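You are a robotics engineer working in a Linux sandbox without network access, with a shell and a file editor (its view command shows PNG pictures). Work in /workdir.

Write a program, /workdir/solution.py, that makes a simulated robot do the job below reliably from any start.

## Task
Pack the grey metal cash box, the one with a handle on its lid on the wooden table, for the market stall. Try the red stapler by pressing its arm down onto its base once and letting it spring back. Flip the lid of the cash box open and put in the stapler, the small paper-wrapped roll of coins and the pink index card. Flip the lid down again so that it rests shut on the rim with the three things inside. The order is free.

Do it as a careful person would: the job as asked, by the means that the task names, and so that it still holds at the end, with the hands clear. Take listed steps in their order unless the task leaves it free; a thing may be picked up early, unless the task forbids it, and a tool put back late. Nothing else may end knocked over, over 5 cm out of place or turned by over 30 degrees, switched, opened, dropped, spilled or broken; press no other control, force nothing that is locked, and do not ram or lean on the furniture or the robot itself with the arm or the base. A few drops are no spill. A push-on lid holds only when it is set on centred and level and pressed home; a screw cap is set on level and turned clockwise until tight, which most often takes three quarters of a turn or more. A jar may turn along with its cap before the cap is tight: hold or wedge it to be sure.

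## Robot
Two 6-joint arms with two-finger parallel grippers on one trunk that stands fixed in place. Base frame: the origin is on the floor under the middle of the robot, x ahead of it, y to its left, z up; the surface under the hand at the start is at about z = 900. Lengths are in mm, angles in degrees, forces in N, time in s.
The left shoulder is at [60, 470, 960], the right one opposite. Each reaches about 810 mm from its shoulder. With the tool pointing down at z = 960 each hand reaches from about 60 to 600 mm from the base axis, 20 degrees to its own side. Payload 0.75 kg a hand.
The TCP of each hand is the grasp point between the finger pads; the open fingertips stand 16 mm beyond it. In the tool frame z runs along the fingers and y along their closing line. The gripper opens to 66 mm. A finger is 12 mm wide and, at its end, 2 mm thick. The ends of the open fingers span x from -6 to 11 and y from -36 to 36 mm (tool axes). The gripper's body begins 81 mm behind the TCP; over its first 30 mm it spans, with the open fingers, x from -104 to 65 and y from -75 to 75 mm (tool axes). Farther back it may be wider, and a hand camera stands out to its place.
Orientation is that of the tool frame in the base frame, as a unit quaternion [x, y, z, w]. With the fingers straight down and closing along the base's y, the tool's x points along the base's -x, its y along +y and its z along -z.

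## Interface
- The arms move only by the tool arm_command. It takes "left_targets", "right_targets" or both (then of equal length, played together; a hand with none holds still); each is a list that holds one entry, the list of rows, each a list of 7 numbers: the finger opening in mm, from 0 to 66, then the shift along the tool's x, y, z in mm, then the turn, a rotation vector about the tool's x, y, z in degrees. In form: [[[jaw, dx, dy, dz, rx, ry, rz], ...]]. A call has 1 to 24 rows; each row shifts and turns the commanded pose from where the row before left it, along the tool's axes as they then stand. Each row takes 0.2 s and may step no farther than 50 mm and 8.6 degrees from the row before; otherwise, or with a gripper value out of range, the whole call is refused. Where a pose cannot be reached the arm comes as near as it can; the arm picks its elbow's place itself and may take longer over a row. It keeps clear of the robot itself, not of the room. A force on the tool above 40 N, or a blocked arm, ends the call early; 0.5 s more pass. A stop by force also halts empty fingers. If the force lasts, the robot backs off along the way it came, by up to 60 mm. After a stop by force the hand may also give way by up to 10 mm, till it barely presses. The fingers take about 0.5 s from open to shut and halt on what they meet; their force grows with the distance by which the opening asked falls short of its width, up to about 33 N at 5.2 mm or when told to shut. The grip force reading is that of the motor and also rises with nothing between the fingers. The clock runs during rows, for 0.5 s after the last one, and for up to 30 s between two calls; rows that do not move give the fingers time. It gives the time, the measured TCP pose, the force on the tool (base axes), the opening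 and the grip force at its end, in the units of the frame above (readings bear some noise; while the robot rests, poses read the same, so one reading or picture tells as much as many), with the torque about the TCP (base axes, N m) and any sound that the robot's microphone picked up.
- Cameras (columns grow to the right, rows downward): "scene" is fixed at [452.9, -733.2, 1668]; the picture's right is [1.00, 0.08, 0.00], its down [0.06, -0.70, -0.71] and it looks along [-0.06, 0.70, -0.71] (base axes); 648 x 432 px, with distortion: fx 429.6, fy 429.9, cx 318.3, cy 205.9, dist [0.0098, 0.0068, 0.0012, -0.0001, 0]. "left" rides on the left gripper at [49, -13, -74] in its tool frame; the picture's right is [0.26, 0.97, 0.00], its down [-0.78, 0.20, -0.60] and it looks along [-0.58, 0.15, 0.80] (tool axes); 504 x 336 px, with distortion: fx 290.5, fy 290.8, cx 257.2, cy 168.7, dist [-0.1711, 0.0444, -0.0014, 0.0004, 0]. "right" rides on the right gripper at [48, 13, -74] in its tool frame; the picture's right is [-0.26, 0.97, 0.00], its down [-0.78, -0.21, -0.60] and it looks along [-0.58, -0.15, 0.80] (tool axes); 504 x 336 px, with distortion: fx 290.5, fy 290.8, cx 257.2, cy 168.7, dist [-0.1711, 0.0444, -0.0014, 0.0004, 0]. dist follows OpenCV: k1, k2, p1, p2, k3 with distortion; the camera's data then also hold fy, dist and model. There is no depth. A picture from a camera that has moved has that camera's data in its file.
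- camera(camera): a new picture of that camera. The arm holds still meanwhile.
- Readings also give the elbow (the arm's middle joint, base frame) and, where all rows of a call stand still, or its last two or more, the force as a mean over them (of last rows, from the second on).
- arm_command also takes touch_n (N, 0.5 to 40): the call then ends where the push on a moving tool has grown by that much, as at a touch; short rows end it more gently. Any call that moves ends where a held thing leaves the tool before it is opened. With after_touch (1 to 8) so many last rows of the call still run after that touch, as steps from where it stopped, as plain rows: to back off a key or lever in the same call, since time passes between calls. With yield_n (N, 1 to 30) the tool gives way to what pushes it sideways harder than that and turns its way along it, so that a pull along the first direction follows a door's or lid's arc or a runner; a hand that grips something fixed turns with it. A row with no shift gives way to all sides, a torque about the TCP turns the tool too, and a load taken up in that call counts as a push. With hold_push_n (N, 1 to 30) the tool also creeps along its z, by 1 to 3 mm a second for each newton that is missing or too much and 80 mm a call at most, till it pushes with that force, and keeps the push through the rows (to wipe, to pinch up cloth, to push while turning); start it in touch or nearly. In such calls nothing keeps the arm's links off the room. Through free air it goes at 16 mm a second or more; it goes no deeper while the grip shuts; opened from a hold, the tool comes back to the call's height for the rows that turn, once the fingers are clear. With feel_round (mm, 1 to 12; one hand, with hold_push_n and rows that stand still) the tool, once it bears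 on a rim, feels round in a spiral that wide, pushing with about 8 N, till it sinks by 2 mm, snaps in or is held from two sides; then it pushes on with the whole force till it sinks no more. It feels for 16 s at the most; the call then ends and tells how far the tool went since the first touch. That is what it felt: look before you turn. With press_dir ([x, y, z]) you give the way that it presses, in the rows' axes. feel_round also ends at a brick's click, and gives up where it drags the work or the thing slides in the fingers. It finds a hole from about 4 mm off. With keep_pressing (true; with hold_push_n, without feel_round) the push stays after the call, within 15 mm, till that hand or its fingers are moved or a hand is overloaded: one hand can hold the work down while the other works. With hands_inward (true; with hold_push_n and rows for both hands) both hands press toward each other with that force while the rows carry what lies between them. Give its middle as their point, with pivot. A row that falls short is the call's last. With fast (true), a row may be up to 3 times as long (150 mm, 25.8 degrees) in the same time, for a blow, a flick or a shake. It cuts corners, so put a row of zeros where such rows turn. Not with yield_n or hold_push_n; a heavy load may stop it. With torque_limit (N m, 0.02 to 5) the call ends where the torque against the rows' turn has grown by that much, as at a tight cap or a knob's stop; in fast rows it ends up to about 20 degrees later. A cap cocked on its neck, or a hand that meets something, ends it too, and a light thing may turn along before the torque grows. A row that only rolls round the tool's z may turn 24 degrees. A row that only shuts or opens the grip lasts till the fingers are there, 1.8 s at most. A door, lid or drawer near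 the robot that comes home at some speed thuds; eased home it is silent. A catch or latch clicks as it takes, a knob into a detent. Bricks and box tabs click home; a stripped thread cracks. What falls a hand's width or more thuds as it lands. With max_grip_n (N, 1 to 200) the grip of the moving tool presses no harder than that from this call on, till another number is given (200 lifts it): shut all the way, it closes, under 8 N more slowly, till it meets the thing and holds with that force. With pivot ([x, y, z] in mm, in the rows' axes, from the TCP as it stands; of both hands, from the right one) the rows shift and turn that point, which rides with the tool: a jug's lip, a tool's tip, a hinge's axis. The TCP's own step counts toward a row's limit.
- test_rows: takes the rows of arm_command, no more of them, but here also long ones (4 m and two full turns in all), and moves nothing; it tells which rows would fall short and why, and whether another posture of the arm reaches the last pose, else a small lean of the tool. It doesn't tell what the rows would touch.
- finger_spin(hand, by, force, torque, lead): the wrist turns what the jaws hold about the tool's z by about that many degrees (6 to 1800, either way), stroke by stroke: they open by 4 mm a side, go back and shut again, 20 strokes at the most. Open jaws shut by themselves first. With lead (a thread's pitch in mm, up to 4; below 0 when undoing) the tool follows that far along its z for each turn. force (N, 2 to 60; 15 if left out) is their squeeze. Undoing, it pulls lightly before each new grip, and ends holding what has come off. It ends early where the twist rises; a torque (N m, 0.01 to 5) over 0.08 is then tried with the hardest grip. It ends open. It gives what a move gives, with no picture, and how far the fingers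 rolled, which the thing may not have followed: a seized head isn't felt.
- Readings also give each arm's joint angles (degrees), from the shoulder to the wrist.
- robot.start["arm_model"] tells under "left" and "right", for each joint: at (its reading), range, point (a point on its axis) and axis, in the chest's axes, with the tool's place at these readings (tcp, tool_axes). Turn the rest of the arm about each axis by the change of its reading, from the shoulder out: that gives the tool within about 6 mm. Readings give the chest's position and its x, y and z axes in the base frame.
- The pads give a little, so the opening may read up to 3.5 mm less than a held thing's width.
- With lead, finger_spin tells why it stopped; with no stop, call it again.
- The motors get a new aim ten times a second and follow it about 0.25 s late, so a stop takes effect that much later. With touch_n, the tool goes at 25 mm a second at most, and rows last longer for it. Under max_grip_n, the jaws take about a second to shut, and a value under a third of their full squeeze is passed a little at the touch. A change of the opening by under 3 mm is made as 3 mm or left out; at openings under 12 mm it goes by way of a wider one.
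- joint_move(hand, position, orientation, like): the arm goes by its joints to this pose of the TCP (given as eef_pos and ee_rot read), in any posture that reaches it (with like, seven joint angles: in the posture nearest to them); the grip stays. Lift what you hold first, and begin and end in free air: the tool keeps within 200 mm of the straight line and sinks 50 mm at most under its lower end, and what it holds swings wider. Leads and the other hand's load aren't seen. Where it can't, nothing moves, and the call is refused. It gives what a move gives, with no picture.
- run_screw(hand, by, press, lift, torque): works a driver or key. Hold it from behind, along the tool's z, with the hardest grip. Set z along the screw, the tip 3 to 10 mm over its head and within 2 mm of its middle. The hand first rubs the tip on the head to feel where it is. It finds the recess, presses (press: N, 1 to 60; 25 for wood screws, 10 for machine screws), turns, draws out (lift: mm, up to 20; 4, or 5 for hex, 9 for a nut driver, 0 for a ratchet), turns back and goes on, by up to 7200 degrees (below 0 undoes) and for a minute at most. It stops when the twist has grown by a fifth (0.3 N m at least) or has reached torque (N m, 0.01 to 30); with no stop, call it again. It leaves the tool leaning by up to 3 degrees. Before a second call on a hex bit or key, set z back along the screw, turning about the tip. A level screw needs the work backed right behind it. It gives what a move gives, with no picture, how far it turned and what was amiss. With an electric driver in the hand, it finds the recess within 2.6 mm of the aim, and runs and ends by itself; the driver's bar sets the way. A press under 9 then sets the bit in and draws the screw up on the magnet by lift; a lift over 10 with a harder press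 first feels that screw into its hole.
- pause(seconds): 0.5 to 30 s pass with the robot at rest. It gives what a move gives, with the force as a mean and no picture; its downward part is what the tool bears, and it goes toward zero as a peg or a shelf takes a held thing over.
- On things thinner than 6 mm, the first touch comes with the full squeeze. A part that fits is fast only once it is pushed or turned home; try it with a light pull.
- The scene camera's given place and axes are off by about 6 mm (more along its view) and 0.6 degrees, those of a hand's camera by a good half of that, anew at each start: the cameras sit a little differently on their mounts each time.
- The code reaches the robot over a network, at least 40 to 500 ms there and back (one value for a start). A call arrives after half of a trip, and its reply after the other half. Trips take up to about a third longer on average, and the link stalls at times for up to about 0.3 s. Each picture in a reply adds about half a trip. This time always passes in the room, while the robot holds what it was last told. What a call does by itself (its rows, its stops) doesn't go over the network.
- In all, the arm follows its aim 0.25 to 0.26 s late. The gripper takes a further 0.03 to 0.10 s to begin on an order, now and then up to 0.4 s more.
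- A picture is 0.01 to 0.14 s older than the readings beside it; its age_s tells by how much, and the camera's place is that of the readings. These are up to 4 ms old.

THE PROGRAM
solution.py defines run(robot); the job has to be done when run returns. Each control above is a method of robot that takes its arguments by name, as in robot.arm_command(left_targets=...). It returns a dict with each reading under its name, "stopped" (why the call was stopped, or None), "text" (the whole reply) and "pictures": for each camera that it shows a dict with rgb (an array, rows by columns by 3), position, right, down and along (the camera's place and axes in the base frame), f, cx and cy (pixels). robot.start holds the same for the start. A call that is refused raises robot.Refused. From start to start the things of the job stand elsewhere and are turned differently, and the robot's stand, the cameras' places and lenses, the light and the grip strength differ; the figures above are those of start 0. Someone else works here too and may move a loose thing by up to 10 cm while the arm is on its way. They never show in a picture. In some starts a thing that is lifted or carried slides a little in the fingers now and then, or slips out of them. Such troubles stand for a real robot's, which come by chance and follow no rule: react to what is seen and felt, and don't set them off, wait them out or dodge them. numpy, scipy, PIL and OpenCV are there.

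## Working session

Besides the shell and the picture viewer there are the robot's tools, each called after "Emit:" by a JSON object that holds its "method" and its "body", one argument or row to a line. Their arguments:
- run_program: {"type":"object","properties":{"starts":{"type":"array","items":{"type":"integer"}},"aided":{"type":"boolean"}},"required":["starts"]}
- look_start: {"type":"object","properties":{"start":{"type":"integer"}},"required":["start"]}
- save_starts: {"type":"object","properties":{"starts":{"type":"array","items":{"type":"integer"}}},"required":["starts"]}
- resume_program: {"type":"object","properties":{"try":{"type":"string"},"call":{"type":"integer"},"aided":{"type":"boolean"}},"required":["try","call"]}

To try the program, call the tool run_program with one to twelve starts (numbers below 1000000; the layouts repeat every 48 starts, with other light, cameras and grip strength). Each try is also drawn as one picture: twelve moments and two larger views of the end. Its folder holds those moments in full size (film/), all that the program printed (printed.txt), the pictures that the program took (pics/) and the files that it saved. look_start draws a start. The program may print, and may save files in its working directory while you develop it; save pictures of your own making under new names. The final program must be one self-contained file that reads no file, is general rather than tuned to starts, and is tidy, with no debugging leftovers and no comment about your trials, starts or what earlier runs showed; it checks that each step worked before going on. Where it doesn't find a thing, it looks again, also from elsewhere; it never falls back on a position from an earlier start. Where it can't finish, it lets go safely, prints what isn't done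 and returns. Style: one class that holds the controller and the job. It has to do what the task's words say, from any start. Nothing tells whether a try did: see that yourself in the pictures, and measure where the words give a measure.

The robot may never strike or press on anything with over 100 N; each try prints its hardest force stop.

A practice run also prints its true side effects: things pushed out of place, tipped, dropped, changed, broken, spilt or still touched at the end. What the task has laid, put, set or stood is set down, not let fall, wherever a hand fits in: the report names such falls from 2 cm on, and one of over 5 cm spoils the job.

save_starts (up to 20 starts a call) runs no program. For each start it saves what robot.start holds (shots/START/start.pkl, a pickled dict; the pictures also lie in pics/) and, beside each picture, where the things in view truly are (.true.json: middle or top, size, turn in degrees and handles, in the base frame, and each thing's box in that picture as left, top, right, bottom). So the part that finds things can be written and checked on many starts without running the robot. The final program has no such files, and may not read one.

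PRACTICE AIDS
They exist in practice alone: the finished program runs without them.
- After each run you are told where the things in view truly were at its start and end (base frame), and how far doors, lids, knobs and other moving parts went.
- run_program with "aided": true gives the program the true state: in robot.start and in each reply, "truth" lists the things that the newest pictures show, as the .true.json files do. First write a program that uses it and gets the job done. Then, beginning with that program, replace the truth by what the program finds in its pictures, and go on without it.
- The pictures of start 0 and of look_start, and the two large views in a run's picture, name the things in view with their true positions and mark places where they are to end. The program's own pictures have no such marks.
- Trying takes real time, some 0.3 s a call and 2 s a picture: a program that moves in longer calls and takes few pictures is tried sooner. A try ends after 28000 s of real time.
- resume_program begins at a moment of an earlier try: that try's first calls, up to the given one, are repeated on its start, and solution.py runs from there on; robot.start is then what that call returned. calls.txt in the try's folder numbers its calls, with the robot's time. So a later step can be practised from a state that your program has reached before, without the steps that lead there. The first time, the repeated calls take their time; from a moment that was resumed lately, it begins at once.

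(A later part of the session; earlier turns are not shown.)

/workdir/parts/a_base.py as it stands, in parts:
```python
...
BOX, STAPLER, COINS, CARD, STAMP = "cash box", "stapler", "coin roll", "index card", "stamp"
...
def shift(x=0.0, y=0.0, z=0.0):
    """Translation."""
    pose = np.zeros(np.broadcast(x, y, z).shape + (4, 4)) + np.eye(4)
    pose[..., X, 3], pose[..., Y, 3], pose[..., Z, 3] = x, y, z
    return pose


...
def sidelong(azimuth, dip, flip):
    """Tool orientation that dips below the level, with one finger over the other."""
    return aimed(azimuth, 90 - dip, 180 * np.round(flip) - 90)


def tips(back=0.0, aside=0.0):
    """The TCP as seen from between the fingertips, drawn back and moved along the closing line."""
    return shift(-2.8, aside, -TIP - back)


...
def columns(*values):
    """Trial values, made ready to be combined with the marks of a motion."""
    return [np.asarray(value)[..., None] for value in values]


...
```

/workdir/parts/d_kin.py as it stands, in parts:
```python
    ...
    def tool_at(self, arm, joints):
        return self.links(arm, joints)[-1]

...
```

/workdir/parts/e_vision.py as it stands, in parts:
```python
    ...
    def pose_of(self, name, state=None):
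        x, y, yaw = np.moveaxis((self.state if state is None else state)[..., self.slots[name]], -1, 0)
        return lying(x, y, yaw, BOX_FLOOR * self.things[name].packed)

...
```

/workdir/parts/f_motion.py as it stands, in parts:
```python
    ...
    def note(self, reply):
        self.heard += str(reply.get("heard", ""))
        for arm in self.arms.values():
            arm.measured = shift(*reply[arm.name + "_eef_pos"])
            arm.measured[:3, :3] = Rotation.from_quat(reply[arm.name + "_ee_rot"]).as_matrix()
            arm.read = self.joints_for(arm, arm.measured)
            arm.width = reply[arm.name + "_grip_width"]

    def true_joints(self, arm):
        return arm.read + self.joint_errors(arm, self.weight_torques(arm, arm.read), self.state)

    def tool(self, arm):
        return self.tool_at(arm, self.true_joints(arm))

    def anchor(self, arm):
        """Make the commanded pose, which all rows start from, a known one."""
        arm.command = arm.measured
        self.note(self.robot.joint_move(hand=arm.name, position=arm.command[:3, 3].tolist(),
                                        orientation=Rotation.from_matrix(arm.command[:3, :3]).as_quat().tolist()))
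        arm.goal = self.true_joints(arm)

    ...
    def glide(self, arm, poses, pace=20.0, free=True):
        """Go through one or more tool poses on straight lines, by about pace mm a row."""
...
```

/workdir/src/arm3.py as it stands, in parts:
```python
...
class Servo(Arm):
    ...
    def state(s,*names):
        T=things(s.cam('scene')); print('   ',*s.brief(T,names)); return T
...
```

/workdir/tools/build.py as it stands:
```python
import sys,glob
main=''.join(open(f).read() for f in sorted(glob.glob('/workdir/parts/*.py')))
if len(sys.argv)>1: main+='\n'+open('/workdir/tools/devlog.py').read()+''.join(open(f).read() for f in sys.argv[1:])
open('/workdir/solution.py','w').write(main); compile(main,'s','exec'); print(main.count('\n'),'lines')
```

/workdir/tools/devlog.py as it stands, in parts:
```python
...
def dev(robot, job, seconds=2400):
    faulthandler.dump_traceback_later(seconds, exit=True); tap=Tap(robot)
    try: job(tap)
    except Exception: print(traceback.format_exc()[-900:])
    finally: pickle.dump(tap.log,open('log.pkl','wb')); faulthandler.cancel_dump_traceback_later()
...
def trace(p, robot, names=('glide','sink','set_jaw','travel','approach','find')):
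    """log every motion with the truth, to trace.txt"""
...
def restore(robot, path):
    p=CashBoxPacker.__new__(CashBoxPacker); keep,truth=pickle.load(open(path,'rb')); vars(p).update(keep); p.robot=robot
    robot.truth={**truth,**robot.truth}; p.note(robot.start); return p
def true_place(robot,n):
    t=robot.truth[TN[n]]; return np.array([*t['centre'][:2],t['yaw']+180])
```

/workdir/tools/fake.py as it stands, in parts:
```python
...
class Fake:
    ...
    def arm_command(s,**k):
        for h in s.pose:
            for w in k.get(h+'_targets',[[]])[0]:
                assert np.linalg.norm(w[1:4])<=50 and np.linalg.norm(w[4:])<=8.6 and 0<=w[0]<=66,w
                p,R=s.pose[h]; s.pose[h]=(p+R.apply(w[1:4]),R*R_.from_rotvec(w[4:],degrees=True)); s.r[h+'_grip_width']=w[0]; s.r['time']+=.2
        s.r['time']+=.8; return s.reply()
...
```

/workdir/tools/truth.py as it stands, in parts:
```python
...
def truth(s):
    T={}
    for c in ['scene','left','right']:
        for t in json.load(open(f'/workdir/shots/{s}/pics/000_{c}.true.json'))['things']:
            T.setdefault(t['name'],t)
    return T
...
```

```bash
cd /workdir
cat > exp/f5.py <<'EOF'
import glob
def job(robot):
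    p=restore(robot,glob.glob('/workdir/runs/027_start%d/state_*.pkl'%S)[0]); trace(p,robot); q=p.q; arm=q.arm; J=66.0
    def poses(marks,along,az,dip,flip):
        y,z=np.transpose(marks); along,az,dip,flip=columns(along,az,dip,flip)
        return p.pose_of(BOX)@shift(along,y,z)@sidelong(az-90,dip,flip)@tips(0,(2*np.round(flip)-1)*J/2)
    lid=lambda: robot.truth['cash box lid']['now']
    def trial(z,steps,label):
        p.state[p.slots[BOX]]=true_place(robot,BOX)+p.off; B=p.pose_of(BOX)[:3,:3]
        P=poses([(100,z),(92,z),(84,z)],14,*q.values)
        p.glide(arm,P[0]); p.glide(arm,P[1],5); p.glide(arm,P[2],3,False); z0=p.tool(arm)[2,3]; b0=true_place(robot,BOX); p.heard=''
        rows=[[J]+(arm.command[:3,:3].T@B@s).tolist()+[0,0,0] for s in steps]
        r=robot.arm_command(**{arm.name+'_targets':[rows]},fast=True); p.note(r)
        arm.command=shift(*(B@np.sum(steps,0)))@arm.command; arm.goal=p.true_joints(arm)
        if r['stopped']: print(r['stopped'][:60]); p.anchor(arm)
        T=robot.truth; popped=lid()>2
        print(label,z,'dz %.0f'%(p.tool(arm)[2,3]-z0),'lid',lid(),'tilt',T['cash box']['tilt'],'moved',B.T[:2,:2]@(true_place(robot,BOX)-b0)[:2],p.heard,end=' ')
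        p.state[p.slots[BOX]]=true_place(robot,BOX)+p.off
        if popped or T['cash box']['tilt']>0: p.glide(arm,poses([(80,56)],14,*q.values),5,False)
        p.glide(arm,p.tool(arm)@shift(z=-30),4,free=False); p.state[p.slots[BOX]]=true_place(robot,BOX)+p.off
        print('| rest',lid(),p.heard,end=' ')
        if lid()>0.05:
            p.glide(arm,poses([(110,100),(60,92)],14,*q.values))
            for _ in range(14):
                p.glide(arm,shift(z=-3)@p.tool_at(arm,arm.goal),free=False); print('%.1f/%d'%(lid(),robot.last[arm.name+'_ft_force'][2]),end=' ')
                if lid()<0.05: break
            p.glide(arm,poses([(60,100),(110,100)],14,*q.values)); print(p.heard,end='')
        print(); return popped
    for label,z,make,As in TRIALS:
        for a in As:
            if not trial(z,make(a,z),'%s %d'%(label,a)): break
def run(robot): dev(robot,job,1500)
plain=lambda a,z:[(0,-2,a),(0,-8,95-z-a),(0,0,0)]
S=504
TRIALS=[('plain',22,plain,(149,135,120)),('plain',38,plain,(149,135)),('rev',46,lambda a,z:[(0,0,-50),(0,-2,a),(0,-8,145-z-a),(0,0,0)],(149,130,110))]
EOF
python3 tools/build.py exp/f5.py
```

```text
1483 lines
```

Emit:
{"method": "resume_program", "body": {
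  "try": "027_start504",
  "call": 19,
  "aided": true
}}

```text
start 504: the program ran to its end; ended at 88 s after 22 calls; force stops 0; side effects: none; picture: runs/028_start504/film.png
truly, at the start (base frame, mm): stapler arm middle [433.0, 118.0, 941.0], turned to -0.0 degrees (shut 0.0, open 9.0); cash box lid middle [490.0, -80.0, 976.0], turned to -0.0 degrees (shut 0.0, open 105.0); stapler middle [434.0, 117.0, 916.0], turned 138.0 degrees; cash box middle [490.0, -78.0, 926.0], turned -3.0 degrees; coin roll middle [410.0, -239.0, 912.0], turned 27.0 degrees; index card middle [437.0, 279.0, 901.0], turned 164.0 degrees; rubber stamp middle [400.0, -330.0, 939.0], turned 90.0 degrees; postal scale tare button middle [384.0, -615.0, 919.0], slid to -0.0 (shut 0.0, open 2.0); postal scale middle [470.0, -560.0, 909.0], turned -90.0 degrees; microwave door middle [56.0, -658.0, 1001.0], turned to 0.0 degrees (shut 0.0, open 100.0); outgoing parcel middle [500.0, -800.0, 934.0], turned 90.0 degrees
truly, at the end (base frame, mm): stapler arm middle [433.0, 118.0, 941.0], turned to -0.0 degrees (shut 0.0, open 9.0); cash box lid middle [494.0, -60.0, 976.0], turned to -0.0 degrees (shut 0.0, open 105.0); stapler middle [434.0, 117.0, 916.0], turned 138.0 degrees; cash box middle [494.0, -58.0, 927.0], turned 0.0 degrees; coin roll middle [410.0, -239.0, 912.0], turned 27.0 degrees; index card middle [437.0, 279.0, 901.0], turned 164.0 degrees; rubber stamp middle [400.0, -330.0, 939.0], turned 90.0 degrees; badge press ram middle [755.0, -260.0, 1046.0], slid to -0.0 (shut 0.0, open 75.0); badge press middle [800.0, -260.0, 995.0], turned -90.0 degrees; postal scale middle [470.0, -560.0, 909.0], turned -90.0 degrees; badge press hand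 lever middle [841.0, -290.0, 1213.0], turned to -0.0 degrees (shut 0.0, open 85.0)
truly, parts that move: stapler arm turns from 0 (shut) to 9 (open) degrees: -0 at the start, -0 to -0 on the way, -0 at the end; cash box lid turns from 0 (shut) to 105 (open) degrees: -0 at the start, -0 to 14.4 on the way, -0 at the end; postal scale tare button slides from 0 (shut) to 2 (open) mm: -0 at the start, -0 to -0 on the way, -0 at the end; microwave door turns from 0 (shut) to 100 (open) degrees: 0 at the start, 0 to 0 on the way, 0 at the end; badge press ram slides from 0 (shut) to 75 (open) mm: -0 at the start, -0 to -0 on the way, -0 at the end; badge press hand lever turns from 0 (shut) to 85 (open) degrees: -0 at the start, -0 to -0 on the way, -0 at the end
plain 149 22 dz 75 lid 14.4 tilt 0 moved [-0.8 -3. ]  | rest -0.0 click 
plain 135 22 dz 78 lid -0.0 tilt 0 moved [-0.8 -3. ]  | rest -0.0  
plain 149 38 dz 62 lid -0.0 tilt 0 moved [-2.9 -3.1]  | rest -0.0  
rev 149 46 dz 36 lid 0.0 tilt 9 moved [-0.1 -6. ]  | rest -0.0
```

```bash
cd /workdir; ls; ls parts tools exp; wc -l parts/*
```

```text
__pycache__
exp
parts
pics
runs
shots
solution.py
src
start0
tools
view
exp:
e1.py
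e2.py
e3.py
e4.py
e5.py
e6.py
e7.py
e8.py
f1.py
f2.py
f3.py
f4.py
f5.py
j1.py
j2.py
j3.py
raw.py

parts:
a_base.py
b_class.py
c_shapes.py
d_kin.py
e_vision.py
f_motion.py
g_room.py
h_look.py
i_things.py
j_card.py
k_lid.py

tools:
an1.py
an2.py
an3.py
an4.py
an5.py
an6.py
an7.py
build.py
camlib.py
col.py
crop.py
devlog.py
efit.py
fake.py
gfit.py
gfit2.py
mm.py
mont.py
plib.py
plot.py
summ.py
t_d.py
t_edge.py
t_edge2.py
t_finger.py
t_finger2.py
t_g.py
t_g2.py
t_handle.py
t_k.py
t_lid.py
t_maps.py
t_pri.py
t_ref.py
t_scene.py
t_sur.py
truth.py
vis.py
  165 parts/a_base.py
   22 parts/b_class.py
   65 parts/c_shapes.py
   55 parts/d_kin.py
  334 parts/e_vision.py
  141 parts/f_motion.py
  108 parts/g_room.py
  194 parts/h_look.py
   78 parts/i_things.py
   85 parts/j_card.py
  149 parts/k_lid.py
 1396 total
```

```bash
cd /workdir; cat parts/a_base.py parts/b_class.py parts/c_shapes.py parts/d_kin.py
```

```text
"""Pack the cash box: try the stapler, open the lid, put the three things in and shut it.

Lengths are in mm and angles in degrees. Poses are 4 x 4 matrices, and the geometry
helpers take whole stacks of them, so that many candidate motions are rated at once.
"""
from functools import partial
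from types import SimpleNamespace

import cv2
import numpy as np
from scipy.ndimage import maximum_filter
from scipy.spatial.transform import Rotation

X, Y, Z = 0, 1, 2
TABLE, BOARD = 900.0, 19.0

# The arm, as six joints: waist, shoulder, elbow, forearm roll, wrist pitch, tool roll.
UPPER_ARM, FOREARM, HAND, CRANK = 305.9, 300.0, 199.7, 11.31
JOINT_LOW = np.array([-110.0, -65, 52, -166, 18, -160])
JOINT_HIGH = np.array([110.0, 62, 158, 166, 117, 160])
JOINT_RESERVE = np.array([10, 5, 12, 6, 7, 8])
DEAD_BAND = np.array([0.12, 0.15, 0.2, 0.35, 0.35, 0.6])
FRICTION = np.array([0.15, 0.1, 0.1, 0.2, 0.25, 0.2])
LOAD_FRICTION = np.array([0, 0.1, 0.07, 0, 0, 0])
SAG = np.array([0, 0.14, 0.1, 0, 0, 0])
TIP = 16.0
OPEN = 66.0
FINGER = np.array([(x, y, z) for xs, y, z in (((-2.2, 7.8), 0, 16), ((-2.2, 7.8), 1.7, 16),
                                              ((-10.3, 12.1), 2.1, -8), ((-11, 12.8), 11.6, -8)) for x in xs])

# The things. The box's y points to its front, the stapler's x to its nose.
BOX, STAPLER, COINS, CARD, STAMP = "cash box", "stapler", "coin roll", "index card", "stamp"
BOX_FLOOR = 4.0
HINGE_Y, HINGE_Z, LID_OPEN = -86.0, 54.0, 105.0
LID_BLOCKS = [((0, 0, 78), (120, 79, 4)), ((0, 82, 65), (124, 2, 11)), ((0, -82, 65), (124, 2, 11)),
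              ((123, 0, 65), (2, 83, 11)), ((-123, 0, 65), (2, 83, 11)), ((0, 0, 85), (47, 5, 5))]
LID_TOP = 81.5

# The motions: jaw openings, widths of what is held, and the bounds of the values that are planned.
LIFT, BACK_OFF, CARD_INSIDE, HOOK_JAW = 70.0, 55.0, 15.0, 56.0
GRIPS = {STAPLER: SimpleNamespace(taking=56, leaving=44, widths=(27, 40), bounds=[(-15, 15), (-42, 42), (0, 0), (0, 1)]),
         COINS: SimpleNamespace(taking=42, leaving=33, widths=(19, 29), bounds=[(-10, 10), (-35, 35), (-18, 18), (0, 1)]),
         CARD: SimpleNamespace(taking=56, leaving=13, widths=(0.6, 5))}
PINCH = [(6, 40), (-65, 65), (-70, 70), (12, 24), (0, 1)]
LAYING = [(-50, 50), (-32, 32), (-200, 200), (26, 45)]
HOOK_MARKS = [(0, 171, -7), (9, 171, -3), (16, 158, -3), (35, 158, -3), (55, 158, -3), (75, 158, -3), (96, 158, -3)]
LOWERING_MARKS = [(68, 158, 3), (50, 156, -1), (30, 156, -3), (12, 158, -3), (3, 162, -3), (1, 182, -2), (1, 215, 15)]


def turn(axis, degrees):
    """Rotation about a coordinate axis."""
    angle = np.radians(degrees)
    i, j = (axis + 1) % 3, (axis + 2) % 3
    pose = np.zeros(np.shape(angle) + (4, 4))
    pose[..., 3, 3] = pose[..., axis, axis] = 1
    pose[..., i, i] = pose[..., j, j] = np.cos(angle)
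    pose[..., j, i] = np.sin(angle)
    pose[..., i, j] = -np.sin(angle)
    return pose


def shift(x=0.0, y=0.0, z=0.0):
    """Translation."""
    pose = np.zeros(np.broadcast(x, y, z).shape + (4, 4)) + np.eye(4)
    pose[..., X, 3], pose[..., Y, 3], pose[..., Z, 3] = x, y, z
    return pose


def motion(step):
    """Pose of a step given as a translation followed by a rotation vector."""
    step = np.asarray(step, float)
    pose = shift(step[..., 0], step[..., 1], step[..., 2])
    pose[..., :3, :3] = Rotation.from_rotvec(np.radians(step[..., 3:])).as_matrix()
    return pose


def step_between(first, second):
    """The step, in the axes of the first pose, that leads to the second."""
    change = inverse(first) @ second
    return np.r_[change[:3, 3], np.degrees(Rotation.from_matrix(change[:3, :3]).as_rotvec())]


def inverse(pose):
    result = np.zeros_like(pose)
    result[..., :3, :3] = np.swapaxes(pose[..., :3, :3], -1, -2)
    result[..., :3, 3:] = -result[..., :3, :3] @ pose[..., :3, 3:]
    result[..., 3, 3] = 1
    return result


def apply(pose, points):
    return points @ np.swapaxes(pose[..., :3, :3], -1, -2) + pose[..., None, :3, 3]


def aimed(azimuth, tilt, roll):
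    """Tool orientation: tilted from straight down toward an azimuth, then rolled."""
    return turn(Z, azimuth) @ turn(Y, 180 - tilt) @ turn(Z, roll)


def lying(x, y, yaw, height=0.0):
    """Pose of a thing that lies on the table."""
    return shift(x, y, TABLE + height) @ turn(Z, yaw)


def downward(pitch, roll, flip):
    """Tool orientation near straight down, closing along y, and turned end for end where flip is over a half."""
    return turn(X, roll) @ turn(Y, 180 + pitch) @ turn(Z, 180 * np.round(flip))


def sidelong(azimuth, dip, flip):
    """Tool orientation that dips below the level, with one finger over the other."""
    return aimed(azimuth, 90 - dip, 180 * np.round(flip) - 90)


def tips(back=0.0, aside=0.0):
    """The TCP as seen from between the fingertips, drawn back and moved along the closing line."""
    return shift(-2.8, aside, -TIP - back)


def stacked(*poses):
    return np.stack(np.broadcast_arrays(*poses), -3)


def columns(*values):
    """Trial values, made ready to be combined with the marks of a motion."""
    return [np.asarray(value)[..., None] for value in values]


def hinged(angle):
    """Turns points of the box's frame along with its lid."""
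    return shift(0, HINGE_Y, HINGE_Z) @ turn(X, angle) @ shift(0, -HINGE_Y, -HINGE_Z)


def wrapped(degrees, period=360):
    return (degrees + period / 2) % period - period / 2


def bearing(y, x):
    return np.degrees(np.arctan2(y, x))


def rounded_outline(half_x, half_y, z, radius=8.0):
    """Corner points of a level rectangle with rounded corners."""
    angles = np.radians(np.arange(4)[:, None] * 90 + [0, 45, 90])
    x = np.array([[1], [-1], [-1], [1]]) * (half_x - radius) + radius * np.cos(angles)
    y = np.array([[1], [1], [-1], [-1]]) * (half_y - radius) + radius * np.sin(angles)
    return np.stack([x.ravel(), y.ravel(), np.full(12, float(z))], -1)


def border_probes(half_x, half_y, z, gap, spacing):
    """Probes (x, y, z, weight) just inside and just outside a level rectangle."""
    probes = []
    for sign in (1, -1):
        for offset, weight in ((-gap, 1), (gap, -1)):
            for x in np.linspace(gap - half_x, half_x - gap, int(2 * half_x / spacing) + 2)[1:-1]:
                probes.append((x, sign * (half_y + offset), z, weight))
            for y in np.linspace(gap - half_y, half_y - gap, int(2 * half_y / spacing) + 2)[1:-1]:
                probes.append((sign * (half_x + offset), y, z, weight))
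    return probes


class Setback(Exception):
    """A step did not work out; the reason is its message."""


class CashBoxPacker:
    """Controls the two arms, one at a time, and does the job with them."""

    def __init__(self, robot):
        self.robot = robot
        self.random = np.random.default_rng(0)
        self.things = self.build_things()
        self.arms = {name: SimpleNamespace(name=name, shoulder=np.array([60.0, y, 960.0]), jaw=OPEN, load=None,
                                           heading=np.ones(6), bias=np.zeros((2, 6)))
                     for name, y in (("left", 470), ("right", -470))}
        self.wood = {}
        self.heard = ""
        self.pressed = False
        self.lid = 0.0
        self.edge = None
        self.left_end = 170.0
        self.start_estimate()
        self.note(robot.start)
        for arm in self.arms.values():
            arm.home = arm.read
            arm.sight = self.make_view(arm.name, robot.start["pictures"][arm.name])

    # ---------------------------------------------------------------- shapes

    @staticmethod
    def build_things():
        """What the things look like: colour, convex parts, search probes and symmetry."""
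        body = np.vstack([rounded_outline(119.2, 78.2, 0.5), rounded_outline(125, 84, 52.5)])
        lid = np.vstack([rounded_outline(125 - inset, 84 - inset, z)
                         for inset, z in ((0, 53), (2, 74), (7, 77), (18, 81.5))])
        stations = ((-70, 15.8, 27.6, 39.5), (-40, 17.2, 33.3, 47.2), (0, 17.5, 36.3, 54.5),
                    (40, 17.6, 44.9, 57.1), (66, 14.7, 45.9, 55.4))
        cap = np.array([(x, side * y, z) for x, w, low, top in stations for side in (1, -1)
                        for y, z in ((w, low), (w, top - 6), (w - 3, top - 2), (w - 9, top))])
        cap_probes = [(x, y, z, weight) for x, z in ((-55, 38), (-30, 44), (0, 48), (25, 51), (50, 51))
                      for y, weight in ((-7, 1), (7, 1), (-31, -1), (31, -1))]
        cap_probes += [(-62, 0, 38, 2), (-84, 0, 38, -2), (59, 0, 51, 2), (80, 0, 51, -2)]
        around = np.radians(np.arange(0, 360, 30))
        roll = np.array([(x, 12.5 * np.sin(a), 12.5 + 12.5 * np.cos(a)) for x in (-35, 35) for a in around])
        band_probes = [(side * x, y, z, weight) for side in (1, -1)
                       for y, z in ((-9.5, 20.5), (-5, 24), (0, 24), (5, 24), (9.5, 20.5))
                       for x, weight in ((28.5, 1), (19, -0.5), (38, -0.3))]
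        band_probes += [(x, y, 20.5, -0.5) for x in (-28.5, 28.5) for y in (-22, 22)]
        stamp = np.vstack([rounded_outline(31, 16, 1), rounded_outline(16, 16, 78)])
        stamp_probes = [(x, 0, 18, 1) for x in (-24, -15, 15, 24)] + [(0, 0, 35, 1), (0, 0, 50, 1)]
        stamp_probes += [(8 * np.sin(a), 8 * np.cos(a), 62, 1) for a in around[::2]]
        stamp_probes += [(48 * np.sin(a), 34 * np.cos(a), z, -0.5) for a in around for z in (8, 62)]

        walls = [((0, y, 27), (124, 5, 26)) for y in (-79, 79)]
        walls += [((x, 0, 27), (5, 83, 26)) for x in (-120, 120)]
        stapler_balls = [(x, 0, z, 19) for x, top in ((-57, 22), (-20, 33), (20, 38), (57, 38)) for z in (19, top)]
        card_balls = [(x, y, 1, 1) for x in np.linspace(-63, 63, 5) for y in (-37, 0, 37)]
        roll_balls = [(x, 0, 12.5, 12.5) for x in (-24, 0, 24)]

        def thing(balls=(), period=180, blur=3.0, zone=((440, -30), (180, 560)), **looks):
            return SimpleNamespace(balls=np.array(balls), period=period, blur=blur, zone=zone, found=False,
                                   packed=False, **looks)

        return {
            CARD: thing(colour="pink", sure=0.4, parts=[rounded_outline(63.5, 38, 1, 0.1)],
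                        probes=border_probes(63.5, 38, 1, 4, 14),
                        blocks=[((0, 0, 0.5), (63.5, 38, 0.5))], balls=card_balls),
            STAPLER: thing(colour="red", sure=0.45, parts=[cap], probes=cap_probes, period=360, blur=5.0,
                           blocks=[((0, 0, 28.5), (75, 19, 28.5))], balls=stapler_balls),
            BOX: thing(colour="grey", sure=0.18, parts=[body, lid], zone=((540, -100), (220, 290)), blocks=walls,
                       probes=border_probes(121, 80, 12, 6, 22) + border_probes(122, 81, 74, 5, 22)),
            COINS: thing(colour="orange", sure=0.35, parts=[roll], probes=band_probes, blur=1.0,
                         blocks=[((0, 0, 12.5), (35, 13, 12.5))], balls=roll_balls),
            STAMP: thing(colour="brown", sure=0.3, parts=[stamp], probes=stamp_probes, zone=((400, -380), (120, 300)),
                         blocks=[((0, 0, 43), (36, 36, 42))]),
        }

    @staticmethod
    def hand_balls(jaw):
        """Balls (x, y, z, radius) in the tool's frame that fill the gripper and the wrist."""
        balls = []
        for z, half_width, thickness in ((14.5, 5.5, 3), (8, 7, 5), (0, 9, 8), (-10, 12, 12), (-22, 16, 17),
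                                         (-36, 22, 23), (-52, 28, 28), (-68, 22, 26)):
            radius = thickness / 2
            middle = np.interp(z, [-12, 16], [0, 2.8])
            balls += [(middle + x * (half_width - radius), y * (jaw / 2 + radius), z, radius)
                      for x in (-1, 1) for y in (-1, 1)]
        balls += [(x, y, -91, 18) for x in (-8, 8) for y in (-62, -37, -12, 12, 37, 62)]
        balls += [(50, -13, -84, 17), (50, 13, -84, 17), (-50, 0, -124, 22), (-84, -13, -118, 25),
                  (-84, 13, -118, 25), (0, 0, -128, 36), (0, 0, -164, 42), (0, 0, -HAND, 48)]
        return np.array(balls)

    # ------------------------------------------------------------ kinematics

    @staticmethod
    def links(arm, joints):
        """Frames at the shoulder, the elbow, the wrist (before and after its pitch) and the TCP."""
        waist, shoulder, elbow, roll, pitch, spin = np.moveaxis(joints, -1, 0)
        upper = shift(*arm.shoulder) @ turn(Z, waist) @ turn(Y, shoulder + CRANK)
        fore = upper @ shift(z=UPPER_ARM) @ turn(Y, elbow - CRANK)
        wrist = fore @ shift(z=FOREARM) @ turn(Z, roll)
        hand = wrist @ turn(Y, pitch)
        return upper, fore, wrist, hand, hand @ shift(z=HAND) @ turn(Z, spin)

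    def tool_at(self, arm, joints):
        return self.links(arm, joints)[-1]

    @staticmethod
    def joints_for(arm, pose):
        """Joint angles for a tool pose. Out of reach, the elbow's angle sinks below its range."""
        wrist = pose[..., :3, 3] - HAND * pose[..., :3, Z] - arm.shoulder
        waist = bearing(wrist[..., Y], wrist[..., X])
        distance = np.linalg.norm(wrist, axis=-1)
        cosine = (distance ** 2 - UPPER_ARM ** 2 - FOREARM ** 2) / (2 * UPPER_ARM * FOREARM)
        bend = np.arccos(np.clip(cosine, -1, 1))
        rise = (bearing(np.hypot(wrist[..., X], wrist[..., Y]), wrist[..., Z])
                - bearing(FOREARM * np.sin(bend), UPPER_ARM + FOREARM * np.cos(bend)))
        bend = np.degrees(bend)
        rest = turn(Y, -rise - bend) @ turn(Z, -waist) @ pose
        beyond = np.maximum(distance - UPPER_ARM - FOREARM, 0)
        return np.stack([waist, rise - CRANK, bend + CRANK - beyond / 2, bearing(rest[..., Y, Z], rest[..., X, Z]),
                         np.degrees(np.arccos(np.clip(rest[..., Z, Z], -1, 1))),
                         bearing(rest[..., Z, Y], -rest[..., Z, X])], -1)

    def weight_torques(self, arm, joints):
        """Rough torque (N m) of the arm's own weight about each joint."""
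        upper, fore, wrist, hand, _ = self.links(arm, joints)
        masses = np.array([0.8, 0.8, 0.25, 0.8])
        centres = np.array([(frame @ shift(z=z))[:3, 3]
                            for frame, z in ((upper, UPPER_ARM / 2), (fore, FOREARM / 2), (wrist, 0), (hand, 85))])
        torques = np.zeros(6)
        for joint, (frame, axis) in enumerate(((upper, Y), (fore, Y), (wrist, Z), (wrist, Y))):
            moment = masses[joint:] @ np.cross(centres[joint:] - frame[:3, 3], [0, 0, -9.81e-3])
            torques[joint + 1] = moment @ frame[:3, axis]
        return torques

    def joint_errors(self, arm, torques, state):
        """How far the joints truly stand from their readings: an offset and a sag under weight."""
        return state[..., self.slots[arm.name, "offset"]] + state[..., self.slots[arm.name, "sag"]] * torques

    def arm_balls(self, arm, joints, balls):
        """Centres and radii of the hand's balls and of some along the forearm."""
        _, fore, _, _, tool = self.links(arm, joints)
        along = np.array([(0, 0, z) for z in np.linspace(0, FOREARM, 7)[:-1]])
        centres = np.concatenate([apply(tool, balls[:, :3]), apply(fore, along)], -2)
        return centres, np.r_[balls[:, 3], np.full(len(along), 48.0)]
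```

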